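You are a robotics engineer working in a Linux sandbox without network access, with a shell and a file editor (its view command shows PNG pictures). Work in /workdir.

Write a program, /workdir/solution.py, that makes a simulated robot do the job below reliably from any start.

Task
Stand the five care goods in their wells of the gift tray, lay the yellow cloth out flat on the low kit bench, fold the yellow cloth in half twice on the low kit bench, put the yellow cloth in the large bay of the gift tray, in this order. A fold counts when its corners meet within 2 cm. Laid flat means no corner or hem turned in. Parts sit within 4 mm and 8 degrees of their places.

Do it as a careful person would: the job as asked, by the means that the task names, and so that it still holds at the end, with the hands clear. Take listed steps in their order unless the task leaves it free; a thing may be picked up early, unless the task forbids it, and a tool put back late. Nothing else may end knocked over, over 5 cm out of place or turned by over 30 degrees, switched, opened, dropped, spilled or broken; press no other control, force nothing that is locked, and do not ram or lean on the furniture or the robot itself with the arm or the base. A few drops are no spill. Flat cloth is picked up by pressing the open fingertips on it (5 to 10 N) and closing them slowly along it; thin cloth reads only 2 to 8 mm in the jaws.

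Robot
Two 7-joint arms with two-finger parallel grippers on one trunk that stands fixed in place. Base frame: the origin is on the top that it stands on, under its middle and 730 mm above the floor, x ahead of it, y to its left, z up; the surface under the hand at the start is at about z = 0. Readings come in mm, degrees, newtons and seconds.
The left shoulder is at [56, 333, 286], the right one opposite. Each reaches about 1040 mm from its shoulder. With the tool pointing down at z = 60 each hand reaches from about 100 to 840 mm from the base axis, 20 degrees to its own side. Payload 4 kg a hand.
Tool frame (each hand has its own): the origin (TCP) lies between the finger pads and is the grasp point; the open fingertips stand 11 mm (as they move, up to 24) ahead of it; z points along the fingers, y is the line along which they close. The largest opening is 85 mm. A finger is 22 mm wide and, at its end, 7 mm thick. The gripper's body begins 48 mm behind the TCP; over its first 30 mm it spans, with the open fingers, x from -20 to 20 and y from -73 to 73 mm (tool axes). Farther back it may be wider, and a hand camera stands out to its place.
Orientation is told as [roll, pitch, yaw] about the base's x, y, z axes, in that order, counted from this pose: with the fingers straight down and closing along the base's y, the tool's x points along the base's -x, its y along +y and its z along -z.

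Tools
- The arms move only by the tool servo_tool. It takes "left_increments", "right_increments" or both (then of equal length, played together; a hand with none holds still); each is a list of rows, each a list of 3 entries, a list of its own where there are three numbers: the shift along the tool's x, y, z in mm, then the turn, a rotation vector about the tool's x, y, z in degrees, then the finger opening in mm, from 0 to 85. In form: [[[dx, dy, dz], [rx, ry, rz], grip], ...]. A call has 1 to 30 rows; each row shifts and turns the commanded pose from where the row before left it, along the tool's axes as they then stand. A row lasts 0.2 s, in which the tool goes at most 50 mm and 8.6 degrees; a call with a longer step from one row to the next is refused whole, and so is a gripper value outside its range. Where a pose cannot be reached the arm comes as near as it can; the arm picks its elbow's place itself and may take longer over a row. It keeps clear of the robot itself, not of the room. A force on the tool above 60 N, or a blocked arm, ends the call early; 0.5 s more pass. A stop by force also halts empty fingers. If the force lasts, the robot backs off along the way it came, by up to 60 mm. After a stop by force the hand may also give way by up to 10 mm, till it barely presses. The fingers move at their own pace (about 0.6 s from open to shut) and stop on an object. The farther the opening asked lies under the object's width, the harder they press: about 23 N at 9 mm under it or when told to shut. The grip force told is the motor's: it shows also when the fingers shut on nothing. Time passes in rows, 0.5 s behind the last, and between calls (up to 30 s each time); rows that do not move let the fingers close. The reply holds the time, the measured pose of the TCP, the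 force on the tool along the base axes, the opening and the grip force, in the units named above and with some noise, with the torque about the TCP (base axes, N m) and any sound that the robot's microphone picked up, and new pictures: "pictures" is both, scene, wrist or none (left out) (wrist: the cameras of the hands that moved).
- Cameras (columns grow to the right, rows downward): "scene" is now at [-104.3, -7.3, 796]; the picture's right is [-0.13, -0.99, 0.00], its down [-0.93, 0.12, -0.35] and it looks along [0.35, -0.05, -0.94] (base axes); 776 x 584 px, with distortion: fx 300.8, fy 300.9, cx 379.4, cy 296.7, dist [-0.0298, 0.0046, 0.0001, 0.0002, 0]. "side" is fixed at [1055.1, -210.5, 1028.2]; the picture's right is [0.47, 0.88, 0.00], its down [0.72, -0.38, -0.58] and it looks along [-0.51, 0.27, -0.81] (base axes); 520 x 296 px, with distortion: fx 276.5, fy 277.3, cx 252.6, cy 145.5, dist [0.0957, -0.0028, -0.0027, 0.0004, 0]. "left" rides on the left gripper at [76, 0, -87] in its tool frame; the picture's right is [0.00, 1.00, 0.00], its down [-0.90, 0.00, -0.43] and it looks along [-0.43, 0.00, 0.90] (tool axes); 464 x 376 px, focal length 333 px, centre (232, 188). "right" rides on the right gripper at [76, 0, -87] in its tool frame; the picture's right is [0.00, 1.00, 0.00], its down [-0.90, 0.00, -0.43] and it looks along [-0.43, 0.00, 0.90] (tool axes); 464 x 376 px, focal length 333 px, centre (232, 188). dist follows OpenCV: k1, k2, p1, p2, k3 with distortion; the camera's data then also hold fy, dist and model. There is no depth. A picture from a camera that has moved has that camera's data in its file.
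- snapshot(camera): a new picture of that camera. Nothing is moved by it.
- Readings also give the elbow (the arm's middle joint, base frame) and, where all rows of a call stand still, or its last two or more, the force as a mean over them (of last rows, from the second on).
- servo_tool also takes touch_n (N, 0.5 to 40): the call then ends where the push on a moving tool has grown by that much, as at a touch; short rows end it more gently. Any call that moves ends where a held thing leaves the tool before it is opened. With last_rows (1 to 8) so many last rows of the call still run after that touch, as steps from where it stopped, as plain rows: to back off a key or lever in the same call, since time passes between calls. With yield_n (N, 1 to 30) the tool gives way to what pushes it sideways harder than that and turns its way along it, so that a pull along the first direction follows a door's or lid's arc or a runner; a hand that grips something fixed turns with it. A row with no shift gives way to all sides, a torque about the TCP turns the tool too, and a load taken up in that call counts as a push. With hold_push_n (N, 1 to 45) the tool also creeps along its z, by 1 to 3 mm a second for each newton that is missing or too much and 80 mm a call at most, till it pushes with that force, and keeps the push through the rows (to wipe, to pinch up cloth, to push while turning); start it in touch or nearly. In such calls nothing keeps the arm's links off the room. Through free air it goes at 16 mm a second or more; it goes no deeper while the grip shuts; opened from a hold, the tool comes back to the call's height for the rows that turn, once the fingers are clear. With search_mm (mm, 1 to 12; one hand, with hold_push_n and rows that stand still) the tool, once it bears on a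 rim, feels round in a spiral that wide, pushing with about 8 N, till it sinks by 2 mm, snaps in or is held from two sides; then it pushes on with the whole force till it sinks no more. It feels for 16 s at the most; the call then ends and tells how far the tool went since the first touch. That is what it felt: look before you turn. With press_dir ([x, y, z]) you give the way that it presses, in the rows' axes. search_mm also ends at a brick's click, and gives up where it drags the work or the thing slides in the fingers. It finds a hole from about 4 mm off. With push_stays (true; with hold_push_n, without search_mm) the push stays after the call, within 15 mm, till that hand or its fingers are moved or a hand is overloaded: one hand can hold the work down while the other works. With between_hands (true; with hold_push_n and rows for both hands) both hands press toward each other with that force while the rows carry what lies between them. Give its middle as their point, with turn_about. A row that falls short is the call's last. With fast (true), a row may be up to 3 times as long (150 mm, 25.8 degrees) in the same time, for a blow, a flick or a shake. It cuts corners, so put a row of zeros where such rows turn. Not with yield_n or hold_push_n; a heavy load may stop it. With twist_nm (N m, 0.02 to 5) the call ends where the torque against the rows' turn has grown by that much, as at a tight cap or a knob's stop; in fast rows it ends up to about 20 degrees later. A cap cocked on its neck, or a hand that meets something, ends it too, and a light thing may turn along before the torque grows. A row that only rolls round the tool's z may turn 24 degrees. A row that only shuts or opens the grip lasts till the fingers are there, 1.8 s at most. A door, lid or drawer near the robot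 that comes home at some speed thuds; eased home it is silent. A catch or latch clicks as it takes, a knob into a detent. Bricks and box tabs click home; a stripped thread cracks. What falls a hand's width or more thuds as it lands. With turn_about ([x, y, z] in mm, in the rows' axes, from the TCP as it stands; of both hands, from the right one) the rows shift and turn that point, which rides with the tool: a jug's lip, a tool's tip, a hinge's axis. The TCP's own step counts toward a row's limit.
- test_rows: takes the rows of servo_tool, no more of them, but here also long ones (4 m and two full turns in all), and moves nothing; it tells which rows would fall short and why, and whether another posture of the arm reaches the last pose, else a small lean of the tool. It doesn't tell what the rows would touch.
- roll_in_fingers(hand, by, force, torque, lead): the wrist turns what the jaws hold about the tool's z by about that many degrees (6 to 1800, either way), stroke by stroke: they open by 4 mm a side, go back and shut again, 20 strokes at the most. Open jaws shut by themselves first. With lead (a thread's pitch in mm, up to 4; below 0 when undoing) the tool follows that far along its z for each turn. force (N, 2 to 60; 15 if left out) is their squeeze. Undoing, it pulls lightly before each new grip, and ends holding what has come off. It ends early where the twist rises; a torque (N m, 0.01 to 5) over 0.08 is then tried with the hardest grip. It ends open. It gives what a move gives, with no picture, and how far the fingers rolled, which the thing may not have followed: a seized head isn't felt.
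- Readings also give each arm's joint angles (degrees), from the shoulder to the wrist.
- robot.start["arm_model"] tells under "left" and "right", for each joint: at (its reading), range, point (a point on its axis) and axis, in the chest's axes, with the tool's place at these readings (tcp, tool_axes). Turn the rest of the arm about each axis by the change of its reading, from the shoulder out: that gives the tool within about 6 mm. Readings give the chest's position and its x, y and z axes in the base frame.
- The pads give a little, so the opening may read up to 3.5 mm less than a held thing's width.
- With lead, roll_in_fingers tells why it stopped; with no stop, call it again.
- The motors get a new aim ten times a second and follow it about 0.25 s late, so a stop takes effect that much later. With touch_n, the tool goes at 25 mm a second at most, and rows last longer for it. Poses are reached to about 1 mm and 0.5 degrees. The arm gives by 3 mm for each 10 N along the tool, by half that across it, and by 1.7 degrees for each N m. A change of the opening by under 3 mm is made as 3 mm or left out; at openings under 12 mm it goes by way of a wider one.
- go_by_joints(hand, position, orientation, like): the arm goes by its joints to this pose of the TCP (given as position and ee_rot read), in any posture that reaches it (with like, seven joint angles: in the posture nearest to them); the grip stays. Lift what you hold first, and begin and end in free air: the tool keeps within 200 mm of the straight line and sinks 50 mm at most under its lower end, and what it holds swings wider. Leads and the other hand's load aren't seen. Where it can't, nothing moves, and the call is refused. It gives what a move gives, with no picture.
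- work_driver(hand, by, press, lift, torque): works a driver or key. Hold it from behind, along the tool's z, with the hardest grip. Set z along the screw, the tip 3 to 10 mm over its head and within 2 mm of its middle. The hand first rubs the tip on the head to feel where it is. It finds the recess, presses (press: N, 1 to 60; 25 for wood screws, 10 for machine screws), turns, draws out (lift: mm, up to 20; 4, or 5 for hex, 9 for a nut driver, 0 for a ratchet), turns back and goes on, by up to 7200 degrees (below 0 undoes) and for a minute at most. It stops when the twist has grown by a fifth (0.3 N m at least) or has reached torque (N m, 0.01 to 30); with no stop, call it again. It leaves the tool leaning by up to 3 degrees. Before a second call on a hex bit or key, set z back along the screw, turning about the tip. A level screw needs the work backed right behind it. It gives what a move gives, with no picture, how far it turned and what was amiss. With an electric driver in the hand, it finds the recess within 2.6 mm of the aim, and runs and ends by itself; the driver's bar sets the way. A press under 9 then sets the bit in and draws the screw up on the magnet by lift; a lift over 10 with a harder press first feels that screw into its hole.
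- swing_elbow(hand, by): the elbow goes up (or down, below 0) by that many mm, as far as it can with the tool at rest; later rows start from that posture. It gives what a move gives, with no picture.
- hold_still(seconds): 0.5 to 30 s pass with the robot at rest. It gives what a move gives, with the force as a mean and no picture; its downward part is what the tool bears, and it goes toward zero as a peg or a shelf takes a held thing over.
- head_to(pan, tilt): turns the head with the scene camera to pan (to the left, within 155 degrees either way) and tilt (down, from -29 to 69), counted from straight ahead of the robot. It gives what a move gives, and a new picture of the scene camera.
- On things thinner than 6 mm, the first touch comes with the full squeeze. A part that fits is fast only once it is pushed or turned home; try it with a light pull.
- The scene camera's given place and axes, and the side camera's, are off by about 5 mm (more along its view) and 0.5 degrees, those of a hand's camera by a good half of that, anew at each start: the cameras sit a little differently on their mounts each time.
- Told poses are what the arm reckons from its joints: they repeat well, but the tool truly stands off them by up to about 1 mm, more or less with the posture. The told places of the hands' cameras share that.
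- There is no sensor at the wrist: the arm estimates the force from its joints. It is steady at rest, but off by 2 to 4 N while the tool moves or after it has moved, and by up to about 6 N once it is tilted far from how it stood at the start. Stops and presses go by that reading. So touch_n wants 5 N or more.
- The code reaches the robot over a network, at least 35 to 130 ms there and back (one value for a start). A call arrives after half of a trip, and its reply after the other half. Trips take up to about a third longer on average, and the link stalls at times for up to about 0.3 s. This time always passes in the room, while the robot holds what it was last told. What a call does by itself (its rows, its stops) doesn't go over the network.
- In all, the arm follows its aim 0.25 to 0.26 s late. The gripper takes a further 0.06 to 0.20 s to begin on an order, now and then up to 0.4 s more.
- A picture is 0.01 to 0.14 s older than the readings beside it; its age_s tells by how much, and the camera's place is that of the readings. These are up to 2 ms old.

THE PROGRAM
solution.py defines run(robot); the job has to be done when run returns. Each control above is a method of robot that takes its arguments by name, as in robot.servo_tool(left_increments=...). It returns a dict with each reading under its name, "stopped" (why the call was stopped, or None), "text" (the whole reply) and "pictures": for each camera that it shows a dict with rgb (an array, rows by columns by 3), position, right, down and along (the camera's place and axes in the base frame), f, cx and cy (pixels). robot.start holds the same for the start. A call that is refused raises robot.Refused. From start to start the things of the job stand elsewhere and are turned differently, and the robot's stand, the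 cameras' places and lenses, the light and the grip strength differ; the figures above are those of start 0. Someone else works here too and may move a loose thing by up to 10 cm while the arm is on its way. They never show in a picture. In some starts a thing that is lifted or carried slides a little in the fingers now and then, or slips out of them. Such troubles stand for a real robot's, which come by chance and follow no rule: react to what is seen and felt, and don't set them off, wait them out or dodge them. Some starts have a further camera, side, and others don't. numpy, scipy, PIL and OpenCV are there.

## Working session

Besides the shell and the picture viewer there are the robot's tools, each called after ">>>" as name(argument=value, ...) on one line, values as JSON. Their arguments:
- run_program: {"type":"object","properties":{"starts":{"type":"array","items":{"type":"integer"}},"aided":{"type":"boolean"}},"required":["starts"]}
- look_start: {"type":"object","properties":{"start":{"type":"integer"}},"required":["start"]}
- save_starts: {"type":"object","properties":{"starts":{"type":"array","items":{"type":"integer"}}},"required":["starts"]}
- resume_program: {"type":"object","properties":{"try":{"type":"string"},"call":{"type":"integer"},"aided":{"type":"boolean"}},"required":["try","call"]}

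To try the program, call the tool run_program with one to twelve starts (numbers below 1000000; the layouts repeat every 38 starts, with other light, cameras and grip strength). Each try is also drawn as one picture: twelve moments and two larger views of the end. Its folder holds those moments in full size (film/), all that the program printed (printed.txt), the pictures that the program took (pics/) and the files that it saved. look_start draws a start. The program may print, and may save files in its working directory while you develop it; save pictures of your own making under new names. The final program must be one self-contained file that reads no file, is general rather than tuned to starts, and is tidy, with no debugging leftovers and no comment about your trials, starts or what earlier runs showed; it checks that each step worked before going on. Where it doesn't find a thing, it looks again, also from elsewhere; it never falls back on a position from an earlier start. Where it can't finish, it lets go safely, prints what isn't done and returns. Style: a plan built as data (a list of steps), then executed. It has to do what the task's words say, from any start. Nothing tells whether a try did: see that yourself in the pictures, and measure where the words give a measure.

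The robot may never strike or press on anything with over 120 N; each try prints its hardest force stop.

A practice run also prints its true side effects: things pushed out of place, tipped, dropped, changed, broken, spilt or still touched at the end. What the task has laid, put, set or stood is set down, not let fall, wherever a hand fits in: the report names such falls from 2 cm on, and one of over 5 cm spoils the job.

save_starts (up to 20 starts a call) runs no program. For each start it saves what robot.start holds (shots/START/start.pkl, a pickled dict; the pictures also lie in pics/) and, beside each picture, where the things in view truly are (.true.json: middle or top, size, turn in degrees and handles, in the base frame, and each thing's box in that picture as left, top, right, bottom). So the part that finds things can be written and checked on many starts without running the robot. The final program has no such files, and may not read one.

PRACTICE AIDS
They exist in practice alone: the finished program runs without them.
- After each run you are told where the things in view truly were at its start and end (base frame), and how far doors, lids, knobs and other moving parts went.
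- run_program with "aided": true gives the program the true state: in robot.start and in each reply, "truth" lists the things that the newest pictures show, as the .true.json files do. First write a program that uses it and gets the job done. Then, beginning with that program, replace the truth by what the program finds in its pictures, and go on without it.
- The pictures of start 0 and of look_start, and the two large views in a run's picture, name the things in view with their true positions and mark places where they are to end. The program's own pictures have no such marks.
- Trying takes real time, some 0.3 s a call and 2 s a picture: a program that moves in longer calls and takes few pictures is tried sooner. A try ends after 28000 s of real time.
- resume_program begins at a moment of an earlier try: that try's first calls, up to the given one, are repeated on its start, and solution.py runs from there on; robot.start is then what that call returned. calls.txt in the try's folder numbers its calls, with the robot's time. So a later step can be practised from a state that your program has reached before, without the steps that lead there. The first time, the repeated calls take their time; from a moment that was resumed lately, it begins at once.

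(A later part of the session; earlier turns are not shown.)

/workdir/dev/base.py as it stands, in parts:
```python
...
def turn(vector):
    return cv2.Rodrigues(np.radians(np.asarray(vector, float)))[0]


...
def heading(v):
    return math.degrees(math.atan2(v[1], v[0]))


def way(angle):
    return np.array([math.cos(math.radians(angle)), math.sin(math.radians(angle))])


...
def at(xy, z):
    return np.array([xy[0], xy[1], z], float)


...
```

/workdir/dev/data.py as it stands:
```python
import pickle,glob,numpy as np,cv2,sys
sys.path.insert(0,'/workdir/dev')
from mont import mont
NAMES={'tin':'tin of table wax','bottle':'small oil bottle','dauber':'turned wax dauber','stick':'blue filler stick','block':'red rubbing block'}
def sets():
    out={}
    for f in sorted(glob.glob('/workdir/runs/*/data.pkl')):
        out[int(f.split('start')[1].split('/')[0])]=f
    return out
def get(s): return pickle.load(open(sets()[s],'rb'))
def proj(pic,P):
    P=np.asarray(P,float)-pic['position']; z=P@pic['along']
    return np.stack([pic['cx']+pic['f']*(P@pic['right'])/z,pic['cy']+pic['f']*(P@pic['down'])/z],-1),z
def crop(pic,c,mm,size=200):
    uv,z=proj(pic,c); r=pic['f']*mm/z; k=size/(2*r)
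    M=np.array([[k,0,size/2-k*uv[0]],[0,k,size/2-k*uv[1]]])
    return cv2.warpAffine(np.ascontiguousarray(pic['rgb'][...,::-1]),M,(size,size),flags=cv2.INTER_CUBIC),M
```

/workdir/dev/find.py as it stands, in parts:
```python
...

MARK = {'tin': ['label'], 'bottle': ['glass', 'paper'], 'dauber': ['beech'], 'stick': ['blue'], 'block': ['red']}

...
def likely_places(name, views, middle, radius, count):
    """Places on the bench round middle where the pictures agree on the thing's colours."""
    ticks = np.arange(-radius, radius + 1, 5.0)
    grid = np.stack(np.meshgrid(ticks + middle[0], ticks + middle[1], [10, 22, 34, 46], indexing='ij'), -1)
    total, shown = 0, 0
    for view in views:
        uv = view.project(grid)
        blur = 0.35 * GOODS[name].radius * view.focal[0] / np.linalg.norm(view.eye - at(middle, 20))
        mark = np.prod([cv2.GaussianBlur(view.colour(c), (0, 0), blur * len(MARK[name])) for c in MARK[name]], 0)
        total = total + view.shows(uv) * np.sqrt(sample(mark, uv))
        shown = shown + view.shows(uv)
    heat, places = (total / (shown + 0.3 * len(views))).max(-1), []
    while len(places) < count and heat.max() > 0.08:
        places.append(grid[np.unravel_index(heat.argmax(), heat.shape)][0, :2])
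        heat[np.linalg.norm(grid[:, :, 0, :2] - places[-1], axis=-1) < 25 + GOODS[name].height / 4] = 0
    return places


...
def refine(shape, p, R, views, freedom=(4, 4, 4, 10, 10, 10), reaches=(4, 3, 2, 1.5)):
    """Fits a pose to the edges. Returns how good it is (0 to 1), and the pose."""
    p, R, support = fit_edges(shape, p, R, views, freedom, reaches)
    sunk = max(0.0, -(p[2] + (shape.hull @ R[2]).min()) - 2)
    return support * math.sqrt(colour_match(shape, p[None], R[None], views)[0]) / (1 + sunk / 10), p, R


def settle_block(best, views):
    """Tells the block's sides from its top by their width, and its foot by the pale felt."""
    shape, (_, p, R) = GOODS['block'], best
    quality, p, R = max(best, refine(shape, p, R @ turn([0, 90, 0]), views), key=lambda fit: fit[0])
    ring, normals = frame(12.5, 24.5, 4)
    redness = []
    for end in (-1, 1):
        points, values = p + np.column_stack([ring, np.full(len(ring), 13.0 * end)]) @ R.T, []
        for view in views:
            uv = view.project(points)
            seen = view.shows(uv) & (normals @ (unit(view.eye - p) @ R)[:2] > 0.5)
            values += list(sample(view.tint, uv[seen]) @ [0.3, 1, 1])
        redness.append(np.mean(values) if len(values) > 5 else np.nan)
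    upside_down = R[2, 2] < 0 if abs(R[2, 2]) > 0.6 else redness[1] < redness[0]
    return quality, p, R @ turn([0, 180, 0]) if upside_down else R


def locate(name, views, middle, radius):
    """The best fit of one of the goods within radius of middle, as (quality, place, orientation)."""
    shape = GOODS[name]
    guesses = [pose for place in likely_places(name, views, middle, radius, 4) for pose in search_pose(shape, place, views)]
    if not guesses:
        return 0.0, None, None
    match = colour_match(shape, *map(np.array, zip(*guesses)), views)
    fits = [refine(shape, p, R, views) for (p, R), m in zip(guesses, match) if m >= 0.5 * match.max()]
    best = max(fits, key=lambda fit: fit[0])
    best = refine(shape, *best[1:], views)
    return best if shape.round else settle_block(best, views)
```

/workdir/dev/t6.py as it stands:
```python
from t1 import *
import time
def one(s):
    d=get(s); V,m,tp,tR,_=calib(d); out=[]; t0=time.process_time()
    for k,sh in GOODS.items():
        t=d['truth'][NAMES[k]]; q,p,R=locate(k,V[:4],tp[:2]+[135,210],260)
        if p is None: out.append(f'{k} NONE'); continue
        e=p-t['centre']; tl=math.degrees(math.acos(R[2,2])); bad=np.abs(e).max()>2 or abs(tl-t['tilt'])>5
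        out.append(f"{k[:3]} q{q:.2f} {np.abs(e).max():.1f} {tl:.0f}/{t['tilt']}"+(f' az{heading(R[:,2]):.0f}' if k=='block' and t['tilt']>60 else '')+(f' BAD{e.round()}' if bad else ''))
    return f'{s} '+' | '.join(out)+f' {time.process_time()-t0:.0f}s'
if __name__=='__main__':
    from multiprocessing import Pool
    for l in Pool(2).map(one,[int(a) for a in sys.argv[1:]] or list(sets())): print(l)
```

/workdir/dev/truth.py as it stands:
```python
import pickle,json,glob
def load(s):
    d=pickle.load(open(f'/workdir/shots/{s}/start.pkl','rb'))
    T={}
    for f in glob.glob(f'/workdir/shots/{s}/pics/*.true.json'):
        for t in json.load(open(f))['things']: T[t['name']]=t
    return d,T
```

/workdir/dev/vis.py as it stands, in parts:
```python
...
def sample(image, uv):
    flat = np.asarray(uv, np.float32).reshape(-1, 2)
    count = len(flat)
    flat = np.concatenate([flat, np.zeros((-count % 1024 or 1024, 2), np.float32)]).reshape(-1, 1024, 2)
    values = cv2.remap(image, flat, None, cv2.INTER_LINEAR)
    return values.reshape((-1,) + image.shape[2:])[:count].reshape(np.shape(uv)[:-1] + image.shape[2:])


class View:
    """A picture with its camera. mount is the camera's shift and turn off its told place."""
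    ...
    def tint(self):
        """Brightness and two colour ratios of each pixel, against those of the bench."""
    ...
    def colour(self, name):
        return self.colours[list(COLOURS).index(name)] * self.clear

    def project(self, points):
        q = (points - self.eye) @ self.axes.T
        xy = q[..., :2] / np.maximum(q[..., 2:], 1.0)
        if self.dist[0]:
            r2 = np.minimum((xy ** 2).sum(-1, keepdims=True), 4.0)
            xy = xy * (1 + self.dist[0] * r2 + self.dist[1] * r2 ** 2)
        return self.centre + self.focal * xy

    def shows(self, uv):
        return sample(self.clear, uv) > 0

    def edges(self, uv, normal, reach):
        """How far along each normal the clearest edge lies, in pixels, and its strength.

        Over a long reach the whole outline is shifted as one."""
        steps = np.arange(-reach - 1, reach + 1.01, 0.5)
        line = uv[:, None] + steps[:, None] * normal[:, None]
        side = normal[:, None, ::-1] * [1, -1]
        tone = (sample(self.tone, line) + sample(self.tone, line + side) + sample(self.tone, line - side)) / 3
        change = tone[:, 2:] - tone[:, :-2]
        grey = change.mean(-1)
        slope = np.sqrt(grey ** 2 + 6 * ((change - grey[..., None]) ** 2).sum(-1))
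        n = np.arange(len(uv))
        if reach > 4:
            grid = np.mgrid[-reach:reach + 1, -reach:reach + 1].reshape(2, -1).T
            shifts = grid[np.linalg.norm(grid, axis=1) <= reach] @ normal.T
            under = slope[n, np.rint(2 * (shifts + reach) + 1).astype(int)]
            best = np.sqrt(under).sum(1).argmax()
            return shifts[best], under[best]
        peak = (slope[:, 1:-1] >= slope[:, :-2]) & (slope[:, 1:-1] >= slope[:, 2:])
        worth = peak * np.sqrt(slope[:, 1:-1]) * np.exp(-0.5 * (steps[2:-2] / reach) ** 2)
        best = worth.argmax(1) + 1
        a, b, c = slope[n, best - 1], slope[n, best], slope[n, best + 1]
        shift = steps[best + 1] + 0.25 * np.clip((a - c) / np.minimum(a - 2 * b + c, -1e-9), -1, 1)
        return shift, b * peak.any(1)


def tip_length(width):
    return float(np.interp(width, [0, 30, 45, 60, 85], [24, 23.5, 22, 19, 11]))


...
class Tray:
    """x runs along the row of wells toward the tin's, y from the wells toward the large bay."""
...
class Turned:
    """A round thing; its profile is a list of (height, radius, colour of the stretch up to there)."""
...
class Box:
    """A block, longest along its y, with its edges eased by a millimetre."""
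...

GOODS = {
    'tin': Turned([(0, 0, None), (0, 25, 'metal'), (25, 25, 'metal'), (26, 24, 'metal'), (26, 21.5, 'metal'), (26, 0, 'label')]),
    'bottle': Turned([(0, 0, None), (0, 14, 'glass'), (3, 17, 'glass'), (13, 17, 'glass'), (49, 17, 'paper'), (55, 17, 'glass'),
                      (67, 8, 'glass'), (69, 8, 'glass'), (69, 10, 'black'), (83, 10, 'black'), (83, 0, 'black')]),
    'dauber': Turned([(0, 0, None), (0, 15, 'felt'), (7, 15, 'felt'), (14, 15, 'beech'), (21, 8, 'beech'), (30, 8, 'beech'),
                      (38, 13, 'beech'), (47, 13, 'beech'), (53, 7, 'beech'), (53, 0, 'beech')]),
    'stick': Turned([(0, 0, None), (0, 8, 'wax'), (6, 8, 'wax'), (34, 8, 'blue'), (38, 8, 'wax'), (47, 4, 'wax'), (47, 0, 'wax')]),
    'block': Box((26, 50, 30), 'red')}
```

View /workdir/dev/a.png

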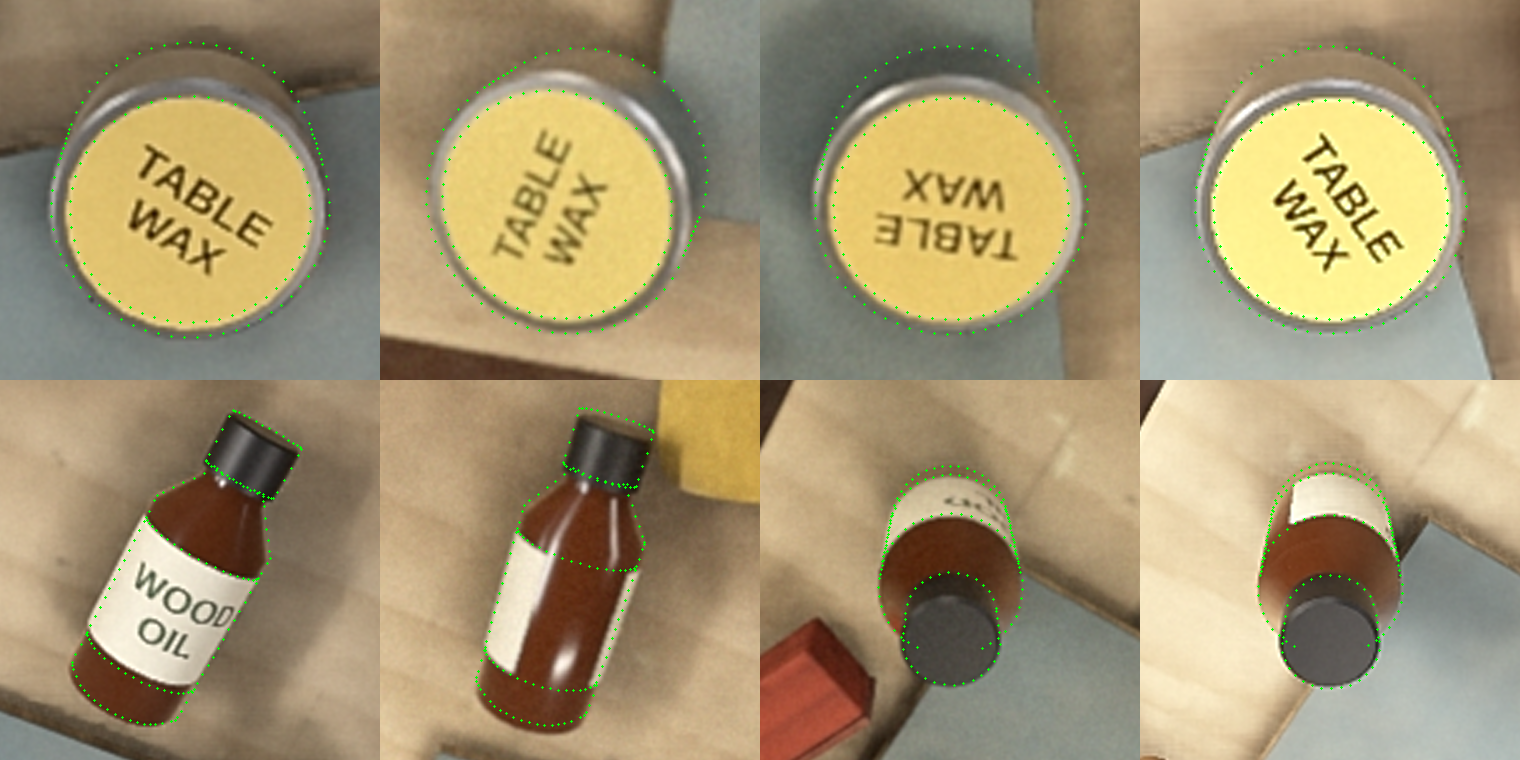

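```bash
cd /workdir/dev && python3 - <<'E'
s=open('vis.py').read()
i=s.index('GOODS = {')
s=s[:i]+'''GOODS = {
    'tin': Turned([(0, 0, None), (0, 24.3, 'metal'), (18, 24.3, 'metal'), (18.5, 25, 'metal'), (24, 25, 'metal'),
                   (26, 23.2, 'metal'), (26, 22, 'metal'), (26, 0, 'label')]),
    'bottle': Turned([(0, 0, None), (0, 14.5, 'glass'), (2, 16.8, 'glass'), (14, 17, 'glass'), (50, 17, 'paper'),
                      (55, 16.7, 'glass'), (67, 8, 'glass'), (69, 8, 'black'), (69, 10, 'black'), (82.6, 10, 'black'),
                      (82.6, 0, 'black')]),
    'dauber': Turned([(0, 0, None), (0, 14.7, 'felt'), (7, 15, 'felt'), (14, 15, 'beech'), (21, 8, 'beech'), (29, 8, 'beech'),
                      (37, 13, 'beech'), (47, 13, 'beech'), (53, 7, 'beech'), (53, 0, 'beech')]),
    'stick': Turned([(0, 0, None), (0, 7.3, 'wax'), (1, 8, 'wax'), (6.3, 8, 'wax'), (33.6, 8.1, 'blue'), (38.7, 8, 'wax'),
                     (47, 4, 'wax'), (47, 0, 'wax')]),
    'block': Box((26, 50, 30), 'red')}
'''
s=s.replace('''    def edges(self, uv''','''    def ground(self, uv, z):
        """Where the rays through these pixels of a hand camera meet the height z."""
        rays = np.column_stack([(uv - self.centre) / self.focal, np.ones(len(uv))]) @ self.axes
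        return (self.eye + rays * ((z - self.eye[2]) / rays[:, 2:]))[:, :2]

    def edges(self, uv''')
s=s.replace('''def tip_length(''','''class Chart:
    """A square piece of a level plane as an array, indexed by x and y."""

    def __init__(self, middle, half, z, step):
        ticks = np.arange(-half, half + 0.1, step)
        self.step, self.origin = step, np.asarray(middle[:2], float) - half
        self.points = np.stack(np.meshgrid(ticks + middle[0], ticks + middle[1], [z], indexing='ij'), -1)[:, :, 0]

    def paint(self, views, layer):
        """The mean over the views of layer(view), and how many of them show each point."""
        total, shown = 0, 0
        for view in views:
            uv = view.project(self.points)
            seen = view.shows(uv).astype(np.float32)
            total, shown = total + seen * sample(layer(view), uv), shown + seen
        return total / np.maximum(shown, 1), shown

    def place(self, contour):
        return self.origin + self.step * np.reshape(contour, (-1, 2))[:, ::-1]

    def pixel(self, xy):
        return ((np.asarray(xy)[..., :2] - self.origin) / self.step)[..., ::-1]


def largest_patch(mask):
    contours = cv2.findContours(mask.astype(np.uint8), cv2.RETR_EXTERNAL, cv2.CHAIN_APPROX_NONE)[0]
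    return max(contours, key=cv2.contourArea) if contours else None


def tip_length(''')
open('vis.py','w').write(s)
s=open('find.py').read()
s=s.replace("MARK = {'tin': ['label'], 'bottle': ['glass', 'paper'], 'dauber': ['beech'], 'stick': ['blue'], 'block': ['red']}","MARK = {'tin': 'label', 'bottle': 'glass', 'dauber': 'beech', 'stick': 'blue', 'block': 'red'}")
s=s.replace("""        mark = np.prod([cv2.GaussianBlur(view.colour(c), (0, 0), blur * len(MARK[name])) for c in MARK[name]], 0)
""","""        mark = cv2.GaussianBlur(view.colour(MARK[name]), (0, 0), blur)
""")
s=s.replace("[10, 22, 34, 46], indexing","np.arange(10, GOODS[name].height + 20, 12), indexing")
s=s.replace("""def settle_block(""","""def settle_upright(shape, fit, views):
    \"\"\"A thing that hardly leans stands quite upright.\"\"\"
    quality, p, R = fit
    if R[2, 2] < math.cos(math.radians(7.5)):
        return fit
    return refine(shape, p, turn([0, 0, heading(R[:, 0])]), views, (2, 2, 2, 0.01, 0.01, 5), (2, 1.5))


def settle_block(""")
s=s.replace("""    return best if shape.round else settle_block(best, views)
""","""    return settle_upright(shape, best if shape.round else settle_block(best, views), views)


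def find_tray(views, middle, half, step):
    \"\"\"The tray's rough pose, from the pattern of its red rim and dark insert.\"\"\"
    chart = Chart(middle, half, 22, step)
    image, shown = chart.paint(views, lambda v: np.clip(v.tint[..., 1] - 0.25 * v.tint[..., 0], -0.05, 0.3))
    ticks = np.arange(-192, 192.1, step)
    grid = np.stack(np.meshgrid(ticks, ticks, indexing='ij'), -1)
    best = (-1,)
    for yaw in range(0, 360, 4):
        x, y = np.abs(grid @ way(yaw)), grid @ way(yaw + 90)
        out = np.maximum(x - Tray.HALF[0], np.abs(y) - Tray.HALF[1])
        pattern = np.maximum(np.exp(-((out + 4) / 6) ** 2), 0.7 * (out < 0) * (y < Tray.SPLIT))
        pattern = (out < 16) * (pattern - pattern[out < 16].mean())
        match = cv2.filter2D(image, -1, (pattern / np.abs(pattern).sum()).astype(np.float32), borderType=cv2.BORDER_CONSTANT)
        spread = np.sqrt(np.maximum(cv2.blur(image ** 2, (int(200 / step),) * 2) - cv2.blur(image, (int(200 / step),) * 2) ** 2, 0))
        match = match / (spread + 0.05)
        if match.max() > best[0]:
            best = match.max(), at(chart.points[np.unravel_index(match.argmax(), match.shape)], 0), turn([0, 0, yaw])
    return best


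def find_board(views, middle, half, step):
    \"\"\"The board's pose and size, or None.\"\"\"
    chart = Chart(middle, half, 9, step)
    mask = chart.paint(views, lambda v: v.colour('board'))[0] > 0.35
    patch = largest_patch(cv2.morphologyEx(mask.astype(np.uint8), cv2.MORPH_OPEN, np.ones((3, 3))))
    if patch is None or cv2.contourArea(patch) * step ** 2 < 5000:
        return None
    centre, size, yaw = cv2.minAreaRect(chart.place(patch).astype(np.float32))
    return at(centre, 4.5), turn([0, 0, yaw]), np.array([size[0] + step, size[1] + step, 9])


def find_bench(scene):
    \"\"\"The outline of the bench top that the robot stands on.\"\"\"
    chart = Chart((250, 0), 900, 0, 6)
    mask = chart.paint([scene], lambda v: sum(v.colour(c) for c in ('bench', 'bay')) * (v.tint[..., 0] > -0.4))[0] > 0.5
    patch = largest_patch(cv2.morphologyEx(mask.astype(np.uint8), cv2.MORPH_OPEN, np.ones((5, 5))))
    return cv2.boxPoints(cv2.minAreaRect(chart.place(patch).astype(np.float32)))
""")
open('find.py','w').write(s)
E
export OMP_NUM_THREADS=1 OPENBLAS_NUM_THREADS=1; python3 t6.py; cat > t8.py <<'E'
from t1 import *
from truth import load
import time
for s in range(38):
    d,T=load(s); v=View(d['pictures']['scene']); t0=time.time()
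    q,p,R=find_tray([v],(350,150),650,4); b=find_board([v],p,420,4); B=find_bench(v)
    c=np.array([304,92.]) if s not in (6,18,20,31,34) else np.array([269,57.])
    u=(B-c)@way(45); w=(B-c)@way(-45)
    print(s,f'{q:.2f}',(p[:2]-c-[18,279]).round(),round(heading(R[:,0])),None if b is None else ((b[0][:2]-T['care goods board']['centre'][:2]).round() if 'care goods board' in T else b[0][:2].round(),b[2][:2].round()),np.round([u.min(),u.max(),w.min(),w.max()]),f'{time.time()-t0:.1f}')
E
python3 t8.py | sed 's/array//g'
```

```text
0 tin q0.49 1.0 0/0 | bot q0.56 1.0 91/90 | dau q0.46 0.3 0/0 | sti q0.54 0.6 0/0 | blo q0.73 0.5 0/0 4s
12 tin q0.42 0.6 12/15 | bot q0.35 2.4 91/90 BAD[ 0. -0. -2.] | dau q0.45 0.6 0/0 | sti q0.50 0.2 0/0 | blo q0.69 0.9 0/0 4s
13 tin q0.38 1.0 0/0 | bot q0.40 0.9 0/0 | dau q0.50 1.1 0/0 | sti q0.52 1.0 0/0 | blo q0.70 0.4 89/90 az129 4s
17 tin q0.44 1.0 0/0 | bot q0.38 2.3 0/0 BAD[ 1. -2. -1.] | dau q0.49 2.4 93/93 BAD[-0. -2. -0.] | sti q0.48 1.4 0/0 | blo q0.45 9.4 18/90 az125 BAD[ 2. -1.  9.] 3s
18 tin q0.41 1.3 0/0 | bot q0.46 0.7 0/0 | dau q0.36 7.3 0/0 BAD[-1. -0.  7.] | sti q0.56 0.5 0/0 | blo q0.68 0.3 89/90 az32 4s
25 tin q0.54 0.7 0/0 | bot q0.52 0.4 0/0 | dau q0.44 0.2 0/0 | sti q0.69 0.7 52/52 | blo q0.74 0.6 10/12 3s
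30 tin q0.55 1.1 0/0 | bot q0.41 1.3 0/0 | dau q0.38 0.9 0/0 | sti q0.54 0.9 0/0 | blo q0.73 0.3 90/90 az163 4s
34 tin q0.48 0.8 0/0 | bot q0.38 0.7 0/0 | dau q0.41 0.6 0/0 | sti q0.48 0.8 0/0 | blo q0.69 0.9 0/0 3s
36 tin q0.50 1.3 0/0 | bot q0.42 1.6 0/0 | dau q0.45 0.7 93/93 | sti q0.55 1.0 0/0 | blo q0.70 1.7 10/11 3s
7 tin q0.51 0.5 19/20 | bot q0.53 0.3 91/90 | dau q0.46 0.8 0/0 | sti q0.51 0.4 0/0 | blo q0.70 0.2 90/90 az140 3s
8 tin q0.56 0.7 0/0 | bot q0.47 1.6 0/0 | dau q0.38 1.4 0/0 | sti q0.60 2.0 90/90 | blo q0.60 2.6 10/13 BAD[ 1.  1. -3.] 3s
0 1.35 [ 678. -871.] -136 (([  329., -1437.]), ([189., 456.])) [-595.  610. -393.  409.] 0.9
1 1.35 [ 678. -871.] -136 (([  301., -1414.]), ([192., 344.])) [-612.  604. -403.  414.] 0.8
2 1.35 [ 678. -871.] -136 (([  315., -1427.]), ([152., 292.])) [-603.  609. -404.  401.] 0.8
3 1.35 [ 678. -871.] -136 (([  259., -1444.]), ([164., 332.])) [-595.  588. -402.  387.] 0.8
4 1.35 [ 678. -871.] -136 (([  224., -1469.]), ([ 86., 210.])) [-604.  605. -402.  404.] 0.8
5 1.35 [ 678. -871.] -136 (([  338., -1386.]), ([224., 392.])) [-595.  610. -397.  396.] 0.8
6 1.35 [ 713. -836.] -136 (([  308., -1433.]), ([114., 289.])) [-601.  600. -402.  396.] 0.7
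7 1.35 [ 678. -871.] -136 (([  303., -1448.]), ([159., 403.])) [-595.  610. -397.  400.] 0.8
8 1.35 [ 678. -871.] -136 None [-606.  625. -407.  413.] 0.8
9 1.35 [ 678. -871.] -136 (([  320., -1390.]), ([147., 447.])) [-600.  588. -406.  387.] 0.7
10 1.35 [ 678. -871.] -136 (([  295., -1411.]), ([160., 405.])) [-598.  603. -405.  396.] 0.8
11 1.35 [ 678. -871.] -136 (([  271., -1427.]), ([156., 256.])) [-618.  602. -403.  419.] 0.8
12 1.35 [ 678. -871.] -136 None [-595.  605. -393.  409.] 0.8
13 1.35 [ 678. -871.] -136 (([  284., -1416.]), ([160., 268.])) [-595.  622. -389.  421.] 0.8
14 1.35 [ 678. -871.] -136 (([  280., -1405.]), ([150., 424.])) [-608.  576. -393.  404.] 0.8
15 1.35 [ 678. -871.] -136 (([  231., -1413.]), ([180., 240.])) [-595.  610. -406.  392.] 0.8
16 1.35 [ 678. -871.] -136 (([  267., -1415.]), ([180., 248.])) [-605.  616. -400.  412.] 0.8
17 1.35 [ 678. -871.] -136 (([  316., -1426.]), ([156., 433.])) [-595.  605. -393.  404.] 0.8
18 1.35 [ 713. -836.] -136 (([  348., -1373.]), ([132., 429.])) [-602.  619. -405.  418.] 0.8
19 1.35 [ 678. -871.] -136 (([  277., -1411.]), ([188., 268.])) [-604.  610. -410.  392.] 0.8
20 1.35 [ 713. -836.] -136 (([  320., -1382.]), ([176., 292.])) [-597.  608. -410.  387.] 0.8
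21 1.35 [ 678. -871.] -136 (([  319., -1456.]), ([169., 447.])) [-595.  626. -402.  409.] 0.7
22 1.22 [ 678. -871.] -136 (([  334., -1418.]), ([176., 486.])) [-602.  599. -398.  455.] 0.8
23 1.35 [ 678. -871.] -136 (([  269., -1465.]), ([128., 316.])) [-604.  605. -397.  409.] 0.8
24 1.35 [ 678. -871.] -136 (([  306., -1329.]), ([ 47., 249.])) [-591.  610. -397.  400.] 0.7
25 1.35 [ 678. -871.] -136 (([  318., -1399.]), ([148., 464.])) [-595.  605. -402.  396.] 0.9
26 1.35 [ 678. -871.] -136 (([  263., -1442.]), ([144., 272.])) [-608.  588. -402.  396.] 0.7
27 1.35 [ 678. -871.] -136 (([  329., -1401.]), ([149., 501.])) [-604.  614. -406.  400.] 0.8
28 1.35 [ 678. -871.] -136 (([  291., -1421.]), ([168., 296.])) [-604.  584. -397.  396.] 0.8
29 1.35 [ 678. -871.] -136 (([  309., -1379.]), ([185., 456.])) [-587.  605. -393.  404.] 0.8
30 1.35 [ 678. -871.] -136 (([  317., -1408.]), ([144., 407.])) [-604.  588. -402.  396.] 0.8
31 1.35 [ 713. -836.] -136 None [-601.  612. -406.  400.] 0.9
32 1.35 [ 678. -871.] -136 (([  256., -1468.]), ([ 97., 294.])) [-607.  601. -404.  401.] 0.7
33 1.35 [ 678. -871.] -136 (([  314., -1387.]), ([ 91., 302.])) [-592.  609. -407.  403.] 0.8
34 1.35 [ 713. -836.] -136 (([  340., -1431.]), ([155., 391.])) [-610.  591. -410.  396.] 0.8
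35 1.35 [ 678. -871.] -136 (([  281., -1444.]), ([143., 356.])) [-608.  584. -397.  396.] 0.8
36 1.35 [ 678. -871.] -136 None [-601.  619. -407.  412.] 0.8
37 1.35 [ 678. -871.] -136 (([  359., -1351.]), ([ 72., 351.])) [-610.  600. -401.  413.] 0.8
```

```bash
cd /workdir/dev && python3 - <<'E'
s=open('find.py').read()
i=s.index('def find_tray'); j=s.index('def find_board')
s=s[:i]+'''def find_tray(views, middle, half, step):
    """The tray's rough pose, from the pattern of its red rim and dark insert, as (likeness, place, orientation)."""
    chart = Chart(middle, half + 200, 22, step)
    image, shown = chart.paint(views, lambda v: np.clip(v.tint[..., 1] - 0.25 * v.tint[..., 0], -0.05, 0.3))
    image = np.where(shown > 0, image, 0.05).astype(np.float32)
    grid, margin = Chart((0, 0), 200, 0, step).points[..., :2], int(200 / step)
    best = (-1,)
    for yaw in range(0, 360, 3):
        x, y = np.abs(grid @ way(yaw)), grid @ way(yaw + 90)
        out = np.maximum(x - Tray.HALF[0], np.abs(y) - Tray.HALF[1])
        pattern = np.maximum(np.exp(-((out + 4) / 6) ** 2), 0.7 * (out < 0) * (y < Tray.SPLIT))
        pattern = (out < 16) * (pattern - pattern[out < 16].mean())
        match = cv2.matchTemplate(image, (pattern / np.abs(pattern).sum()).astype(np.float32), cv2.TM_CCORR)
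        if match.max() > best[0]:
            i, j = np.unravel_index(match.argmax(), match.shape)
            best = match.max(), at(chart.points[i + margin, j + margin], 0), turn([0, 0, yaw])
    return best


'''+s[j:]
open('find.py','w').write(s)
E
export OMP_NUM_THREADS=1 OPENBLAS_NUM_THREADS=1; sed -i "s/{q:.2f}/{q:.3f}/; s/,np.round(\[u.min(),u.max(),w.min(),w.max()\])//" t8.py; python3 t8.py | sed 's/array//g; s/[][(),]//g; s/\. / /g' | tr -s ' ' | paste - -
```

```text
0 0.112 6 -3 45 -228 27 376 167 0.6	1 0.107 -2 -11 45 3 -7 168 199 0.5
2 0.112 -2 1 45 19 24 219 198 0.5	3 0.110 -10 -3 45 -10 -2 165 196 0.5
4 0.115 -2 -3 45 7 -3 167 214 0.5	5 0.108 2 1 45 -201 75 477 167 0.5
6 0.105 -7 0 45 -6 2 164 195 0.5	7 0.114 2 5 45 4 7 169 203 0.5
8 0.115 6 5 45 17 9 169 206 0.5	9 0.110 -14 -3 45 -267 47 358 160 0.9
10 0.109 -6 -3 45 -201 66 488 174 0.7	11 0.113 -2 -11 45 6 -8 174 199 0.5
12 0.113 2 -3 45 6 0 172 197 0.5	13 0.110 10 -3 45 -239 54 378 171 0.5
14 0.111 -14 -15 45 5 -6 210 197 0.5	15 0.110 -2 9 45 -311 10 239 139 0.5
16 0.110 2 -3 45 5 3 171 199 0.5	17 0.112 2 -3 45 -264 -29 186 133 0.5
18 0.102 713 -220 0 496 -419 174 168 0.6	19 0.115 -10 9 45 -3 19 177 199 0.5
20 0.106 -7 8 45 -257 67 312 164 0.5	21 0.112 10 9 45 36 35 229 202 0.5
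22 0.106 -6 -7 45 -167 65 544 161 0.5	23 0.113 -2 -3 45 2 2 167 199 0.5
24 0.111 2 5 45 -1 16 163 218 0.5	25 0.111 -6 1 45 -1 6 177 198 0.5
26 0.114 -10 -7 45 -298 -36 196 135 0.5	27 0.110 -6 9 45 4 8 170 216 0.5
28 0.111 -10 -11 45 -11 -12 163 197 0.5	29 0.109 6 1 45 -266 44 318 153 0.5
30 0.108 -10 -7 45 24 14 238 211 0.5	31 0.109 1 4 45 4 10 170 201 0.5
32 0.115 -6 -3 45 -3 1 169 202 0.5	33 0.111 -2 1 45 0 4 165 196 0.6
34 0.106 -15 -4 45 -11 1 171 196 0.5	35 0.112 -10 -15 45 -285 -41 179 131 0.5
36 0.115 6 1 45 15 5 169 202 0.5	37 0.111 -2 -7 45 1 -6 166 196 0.5
```

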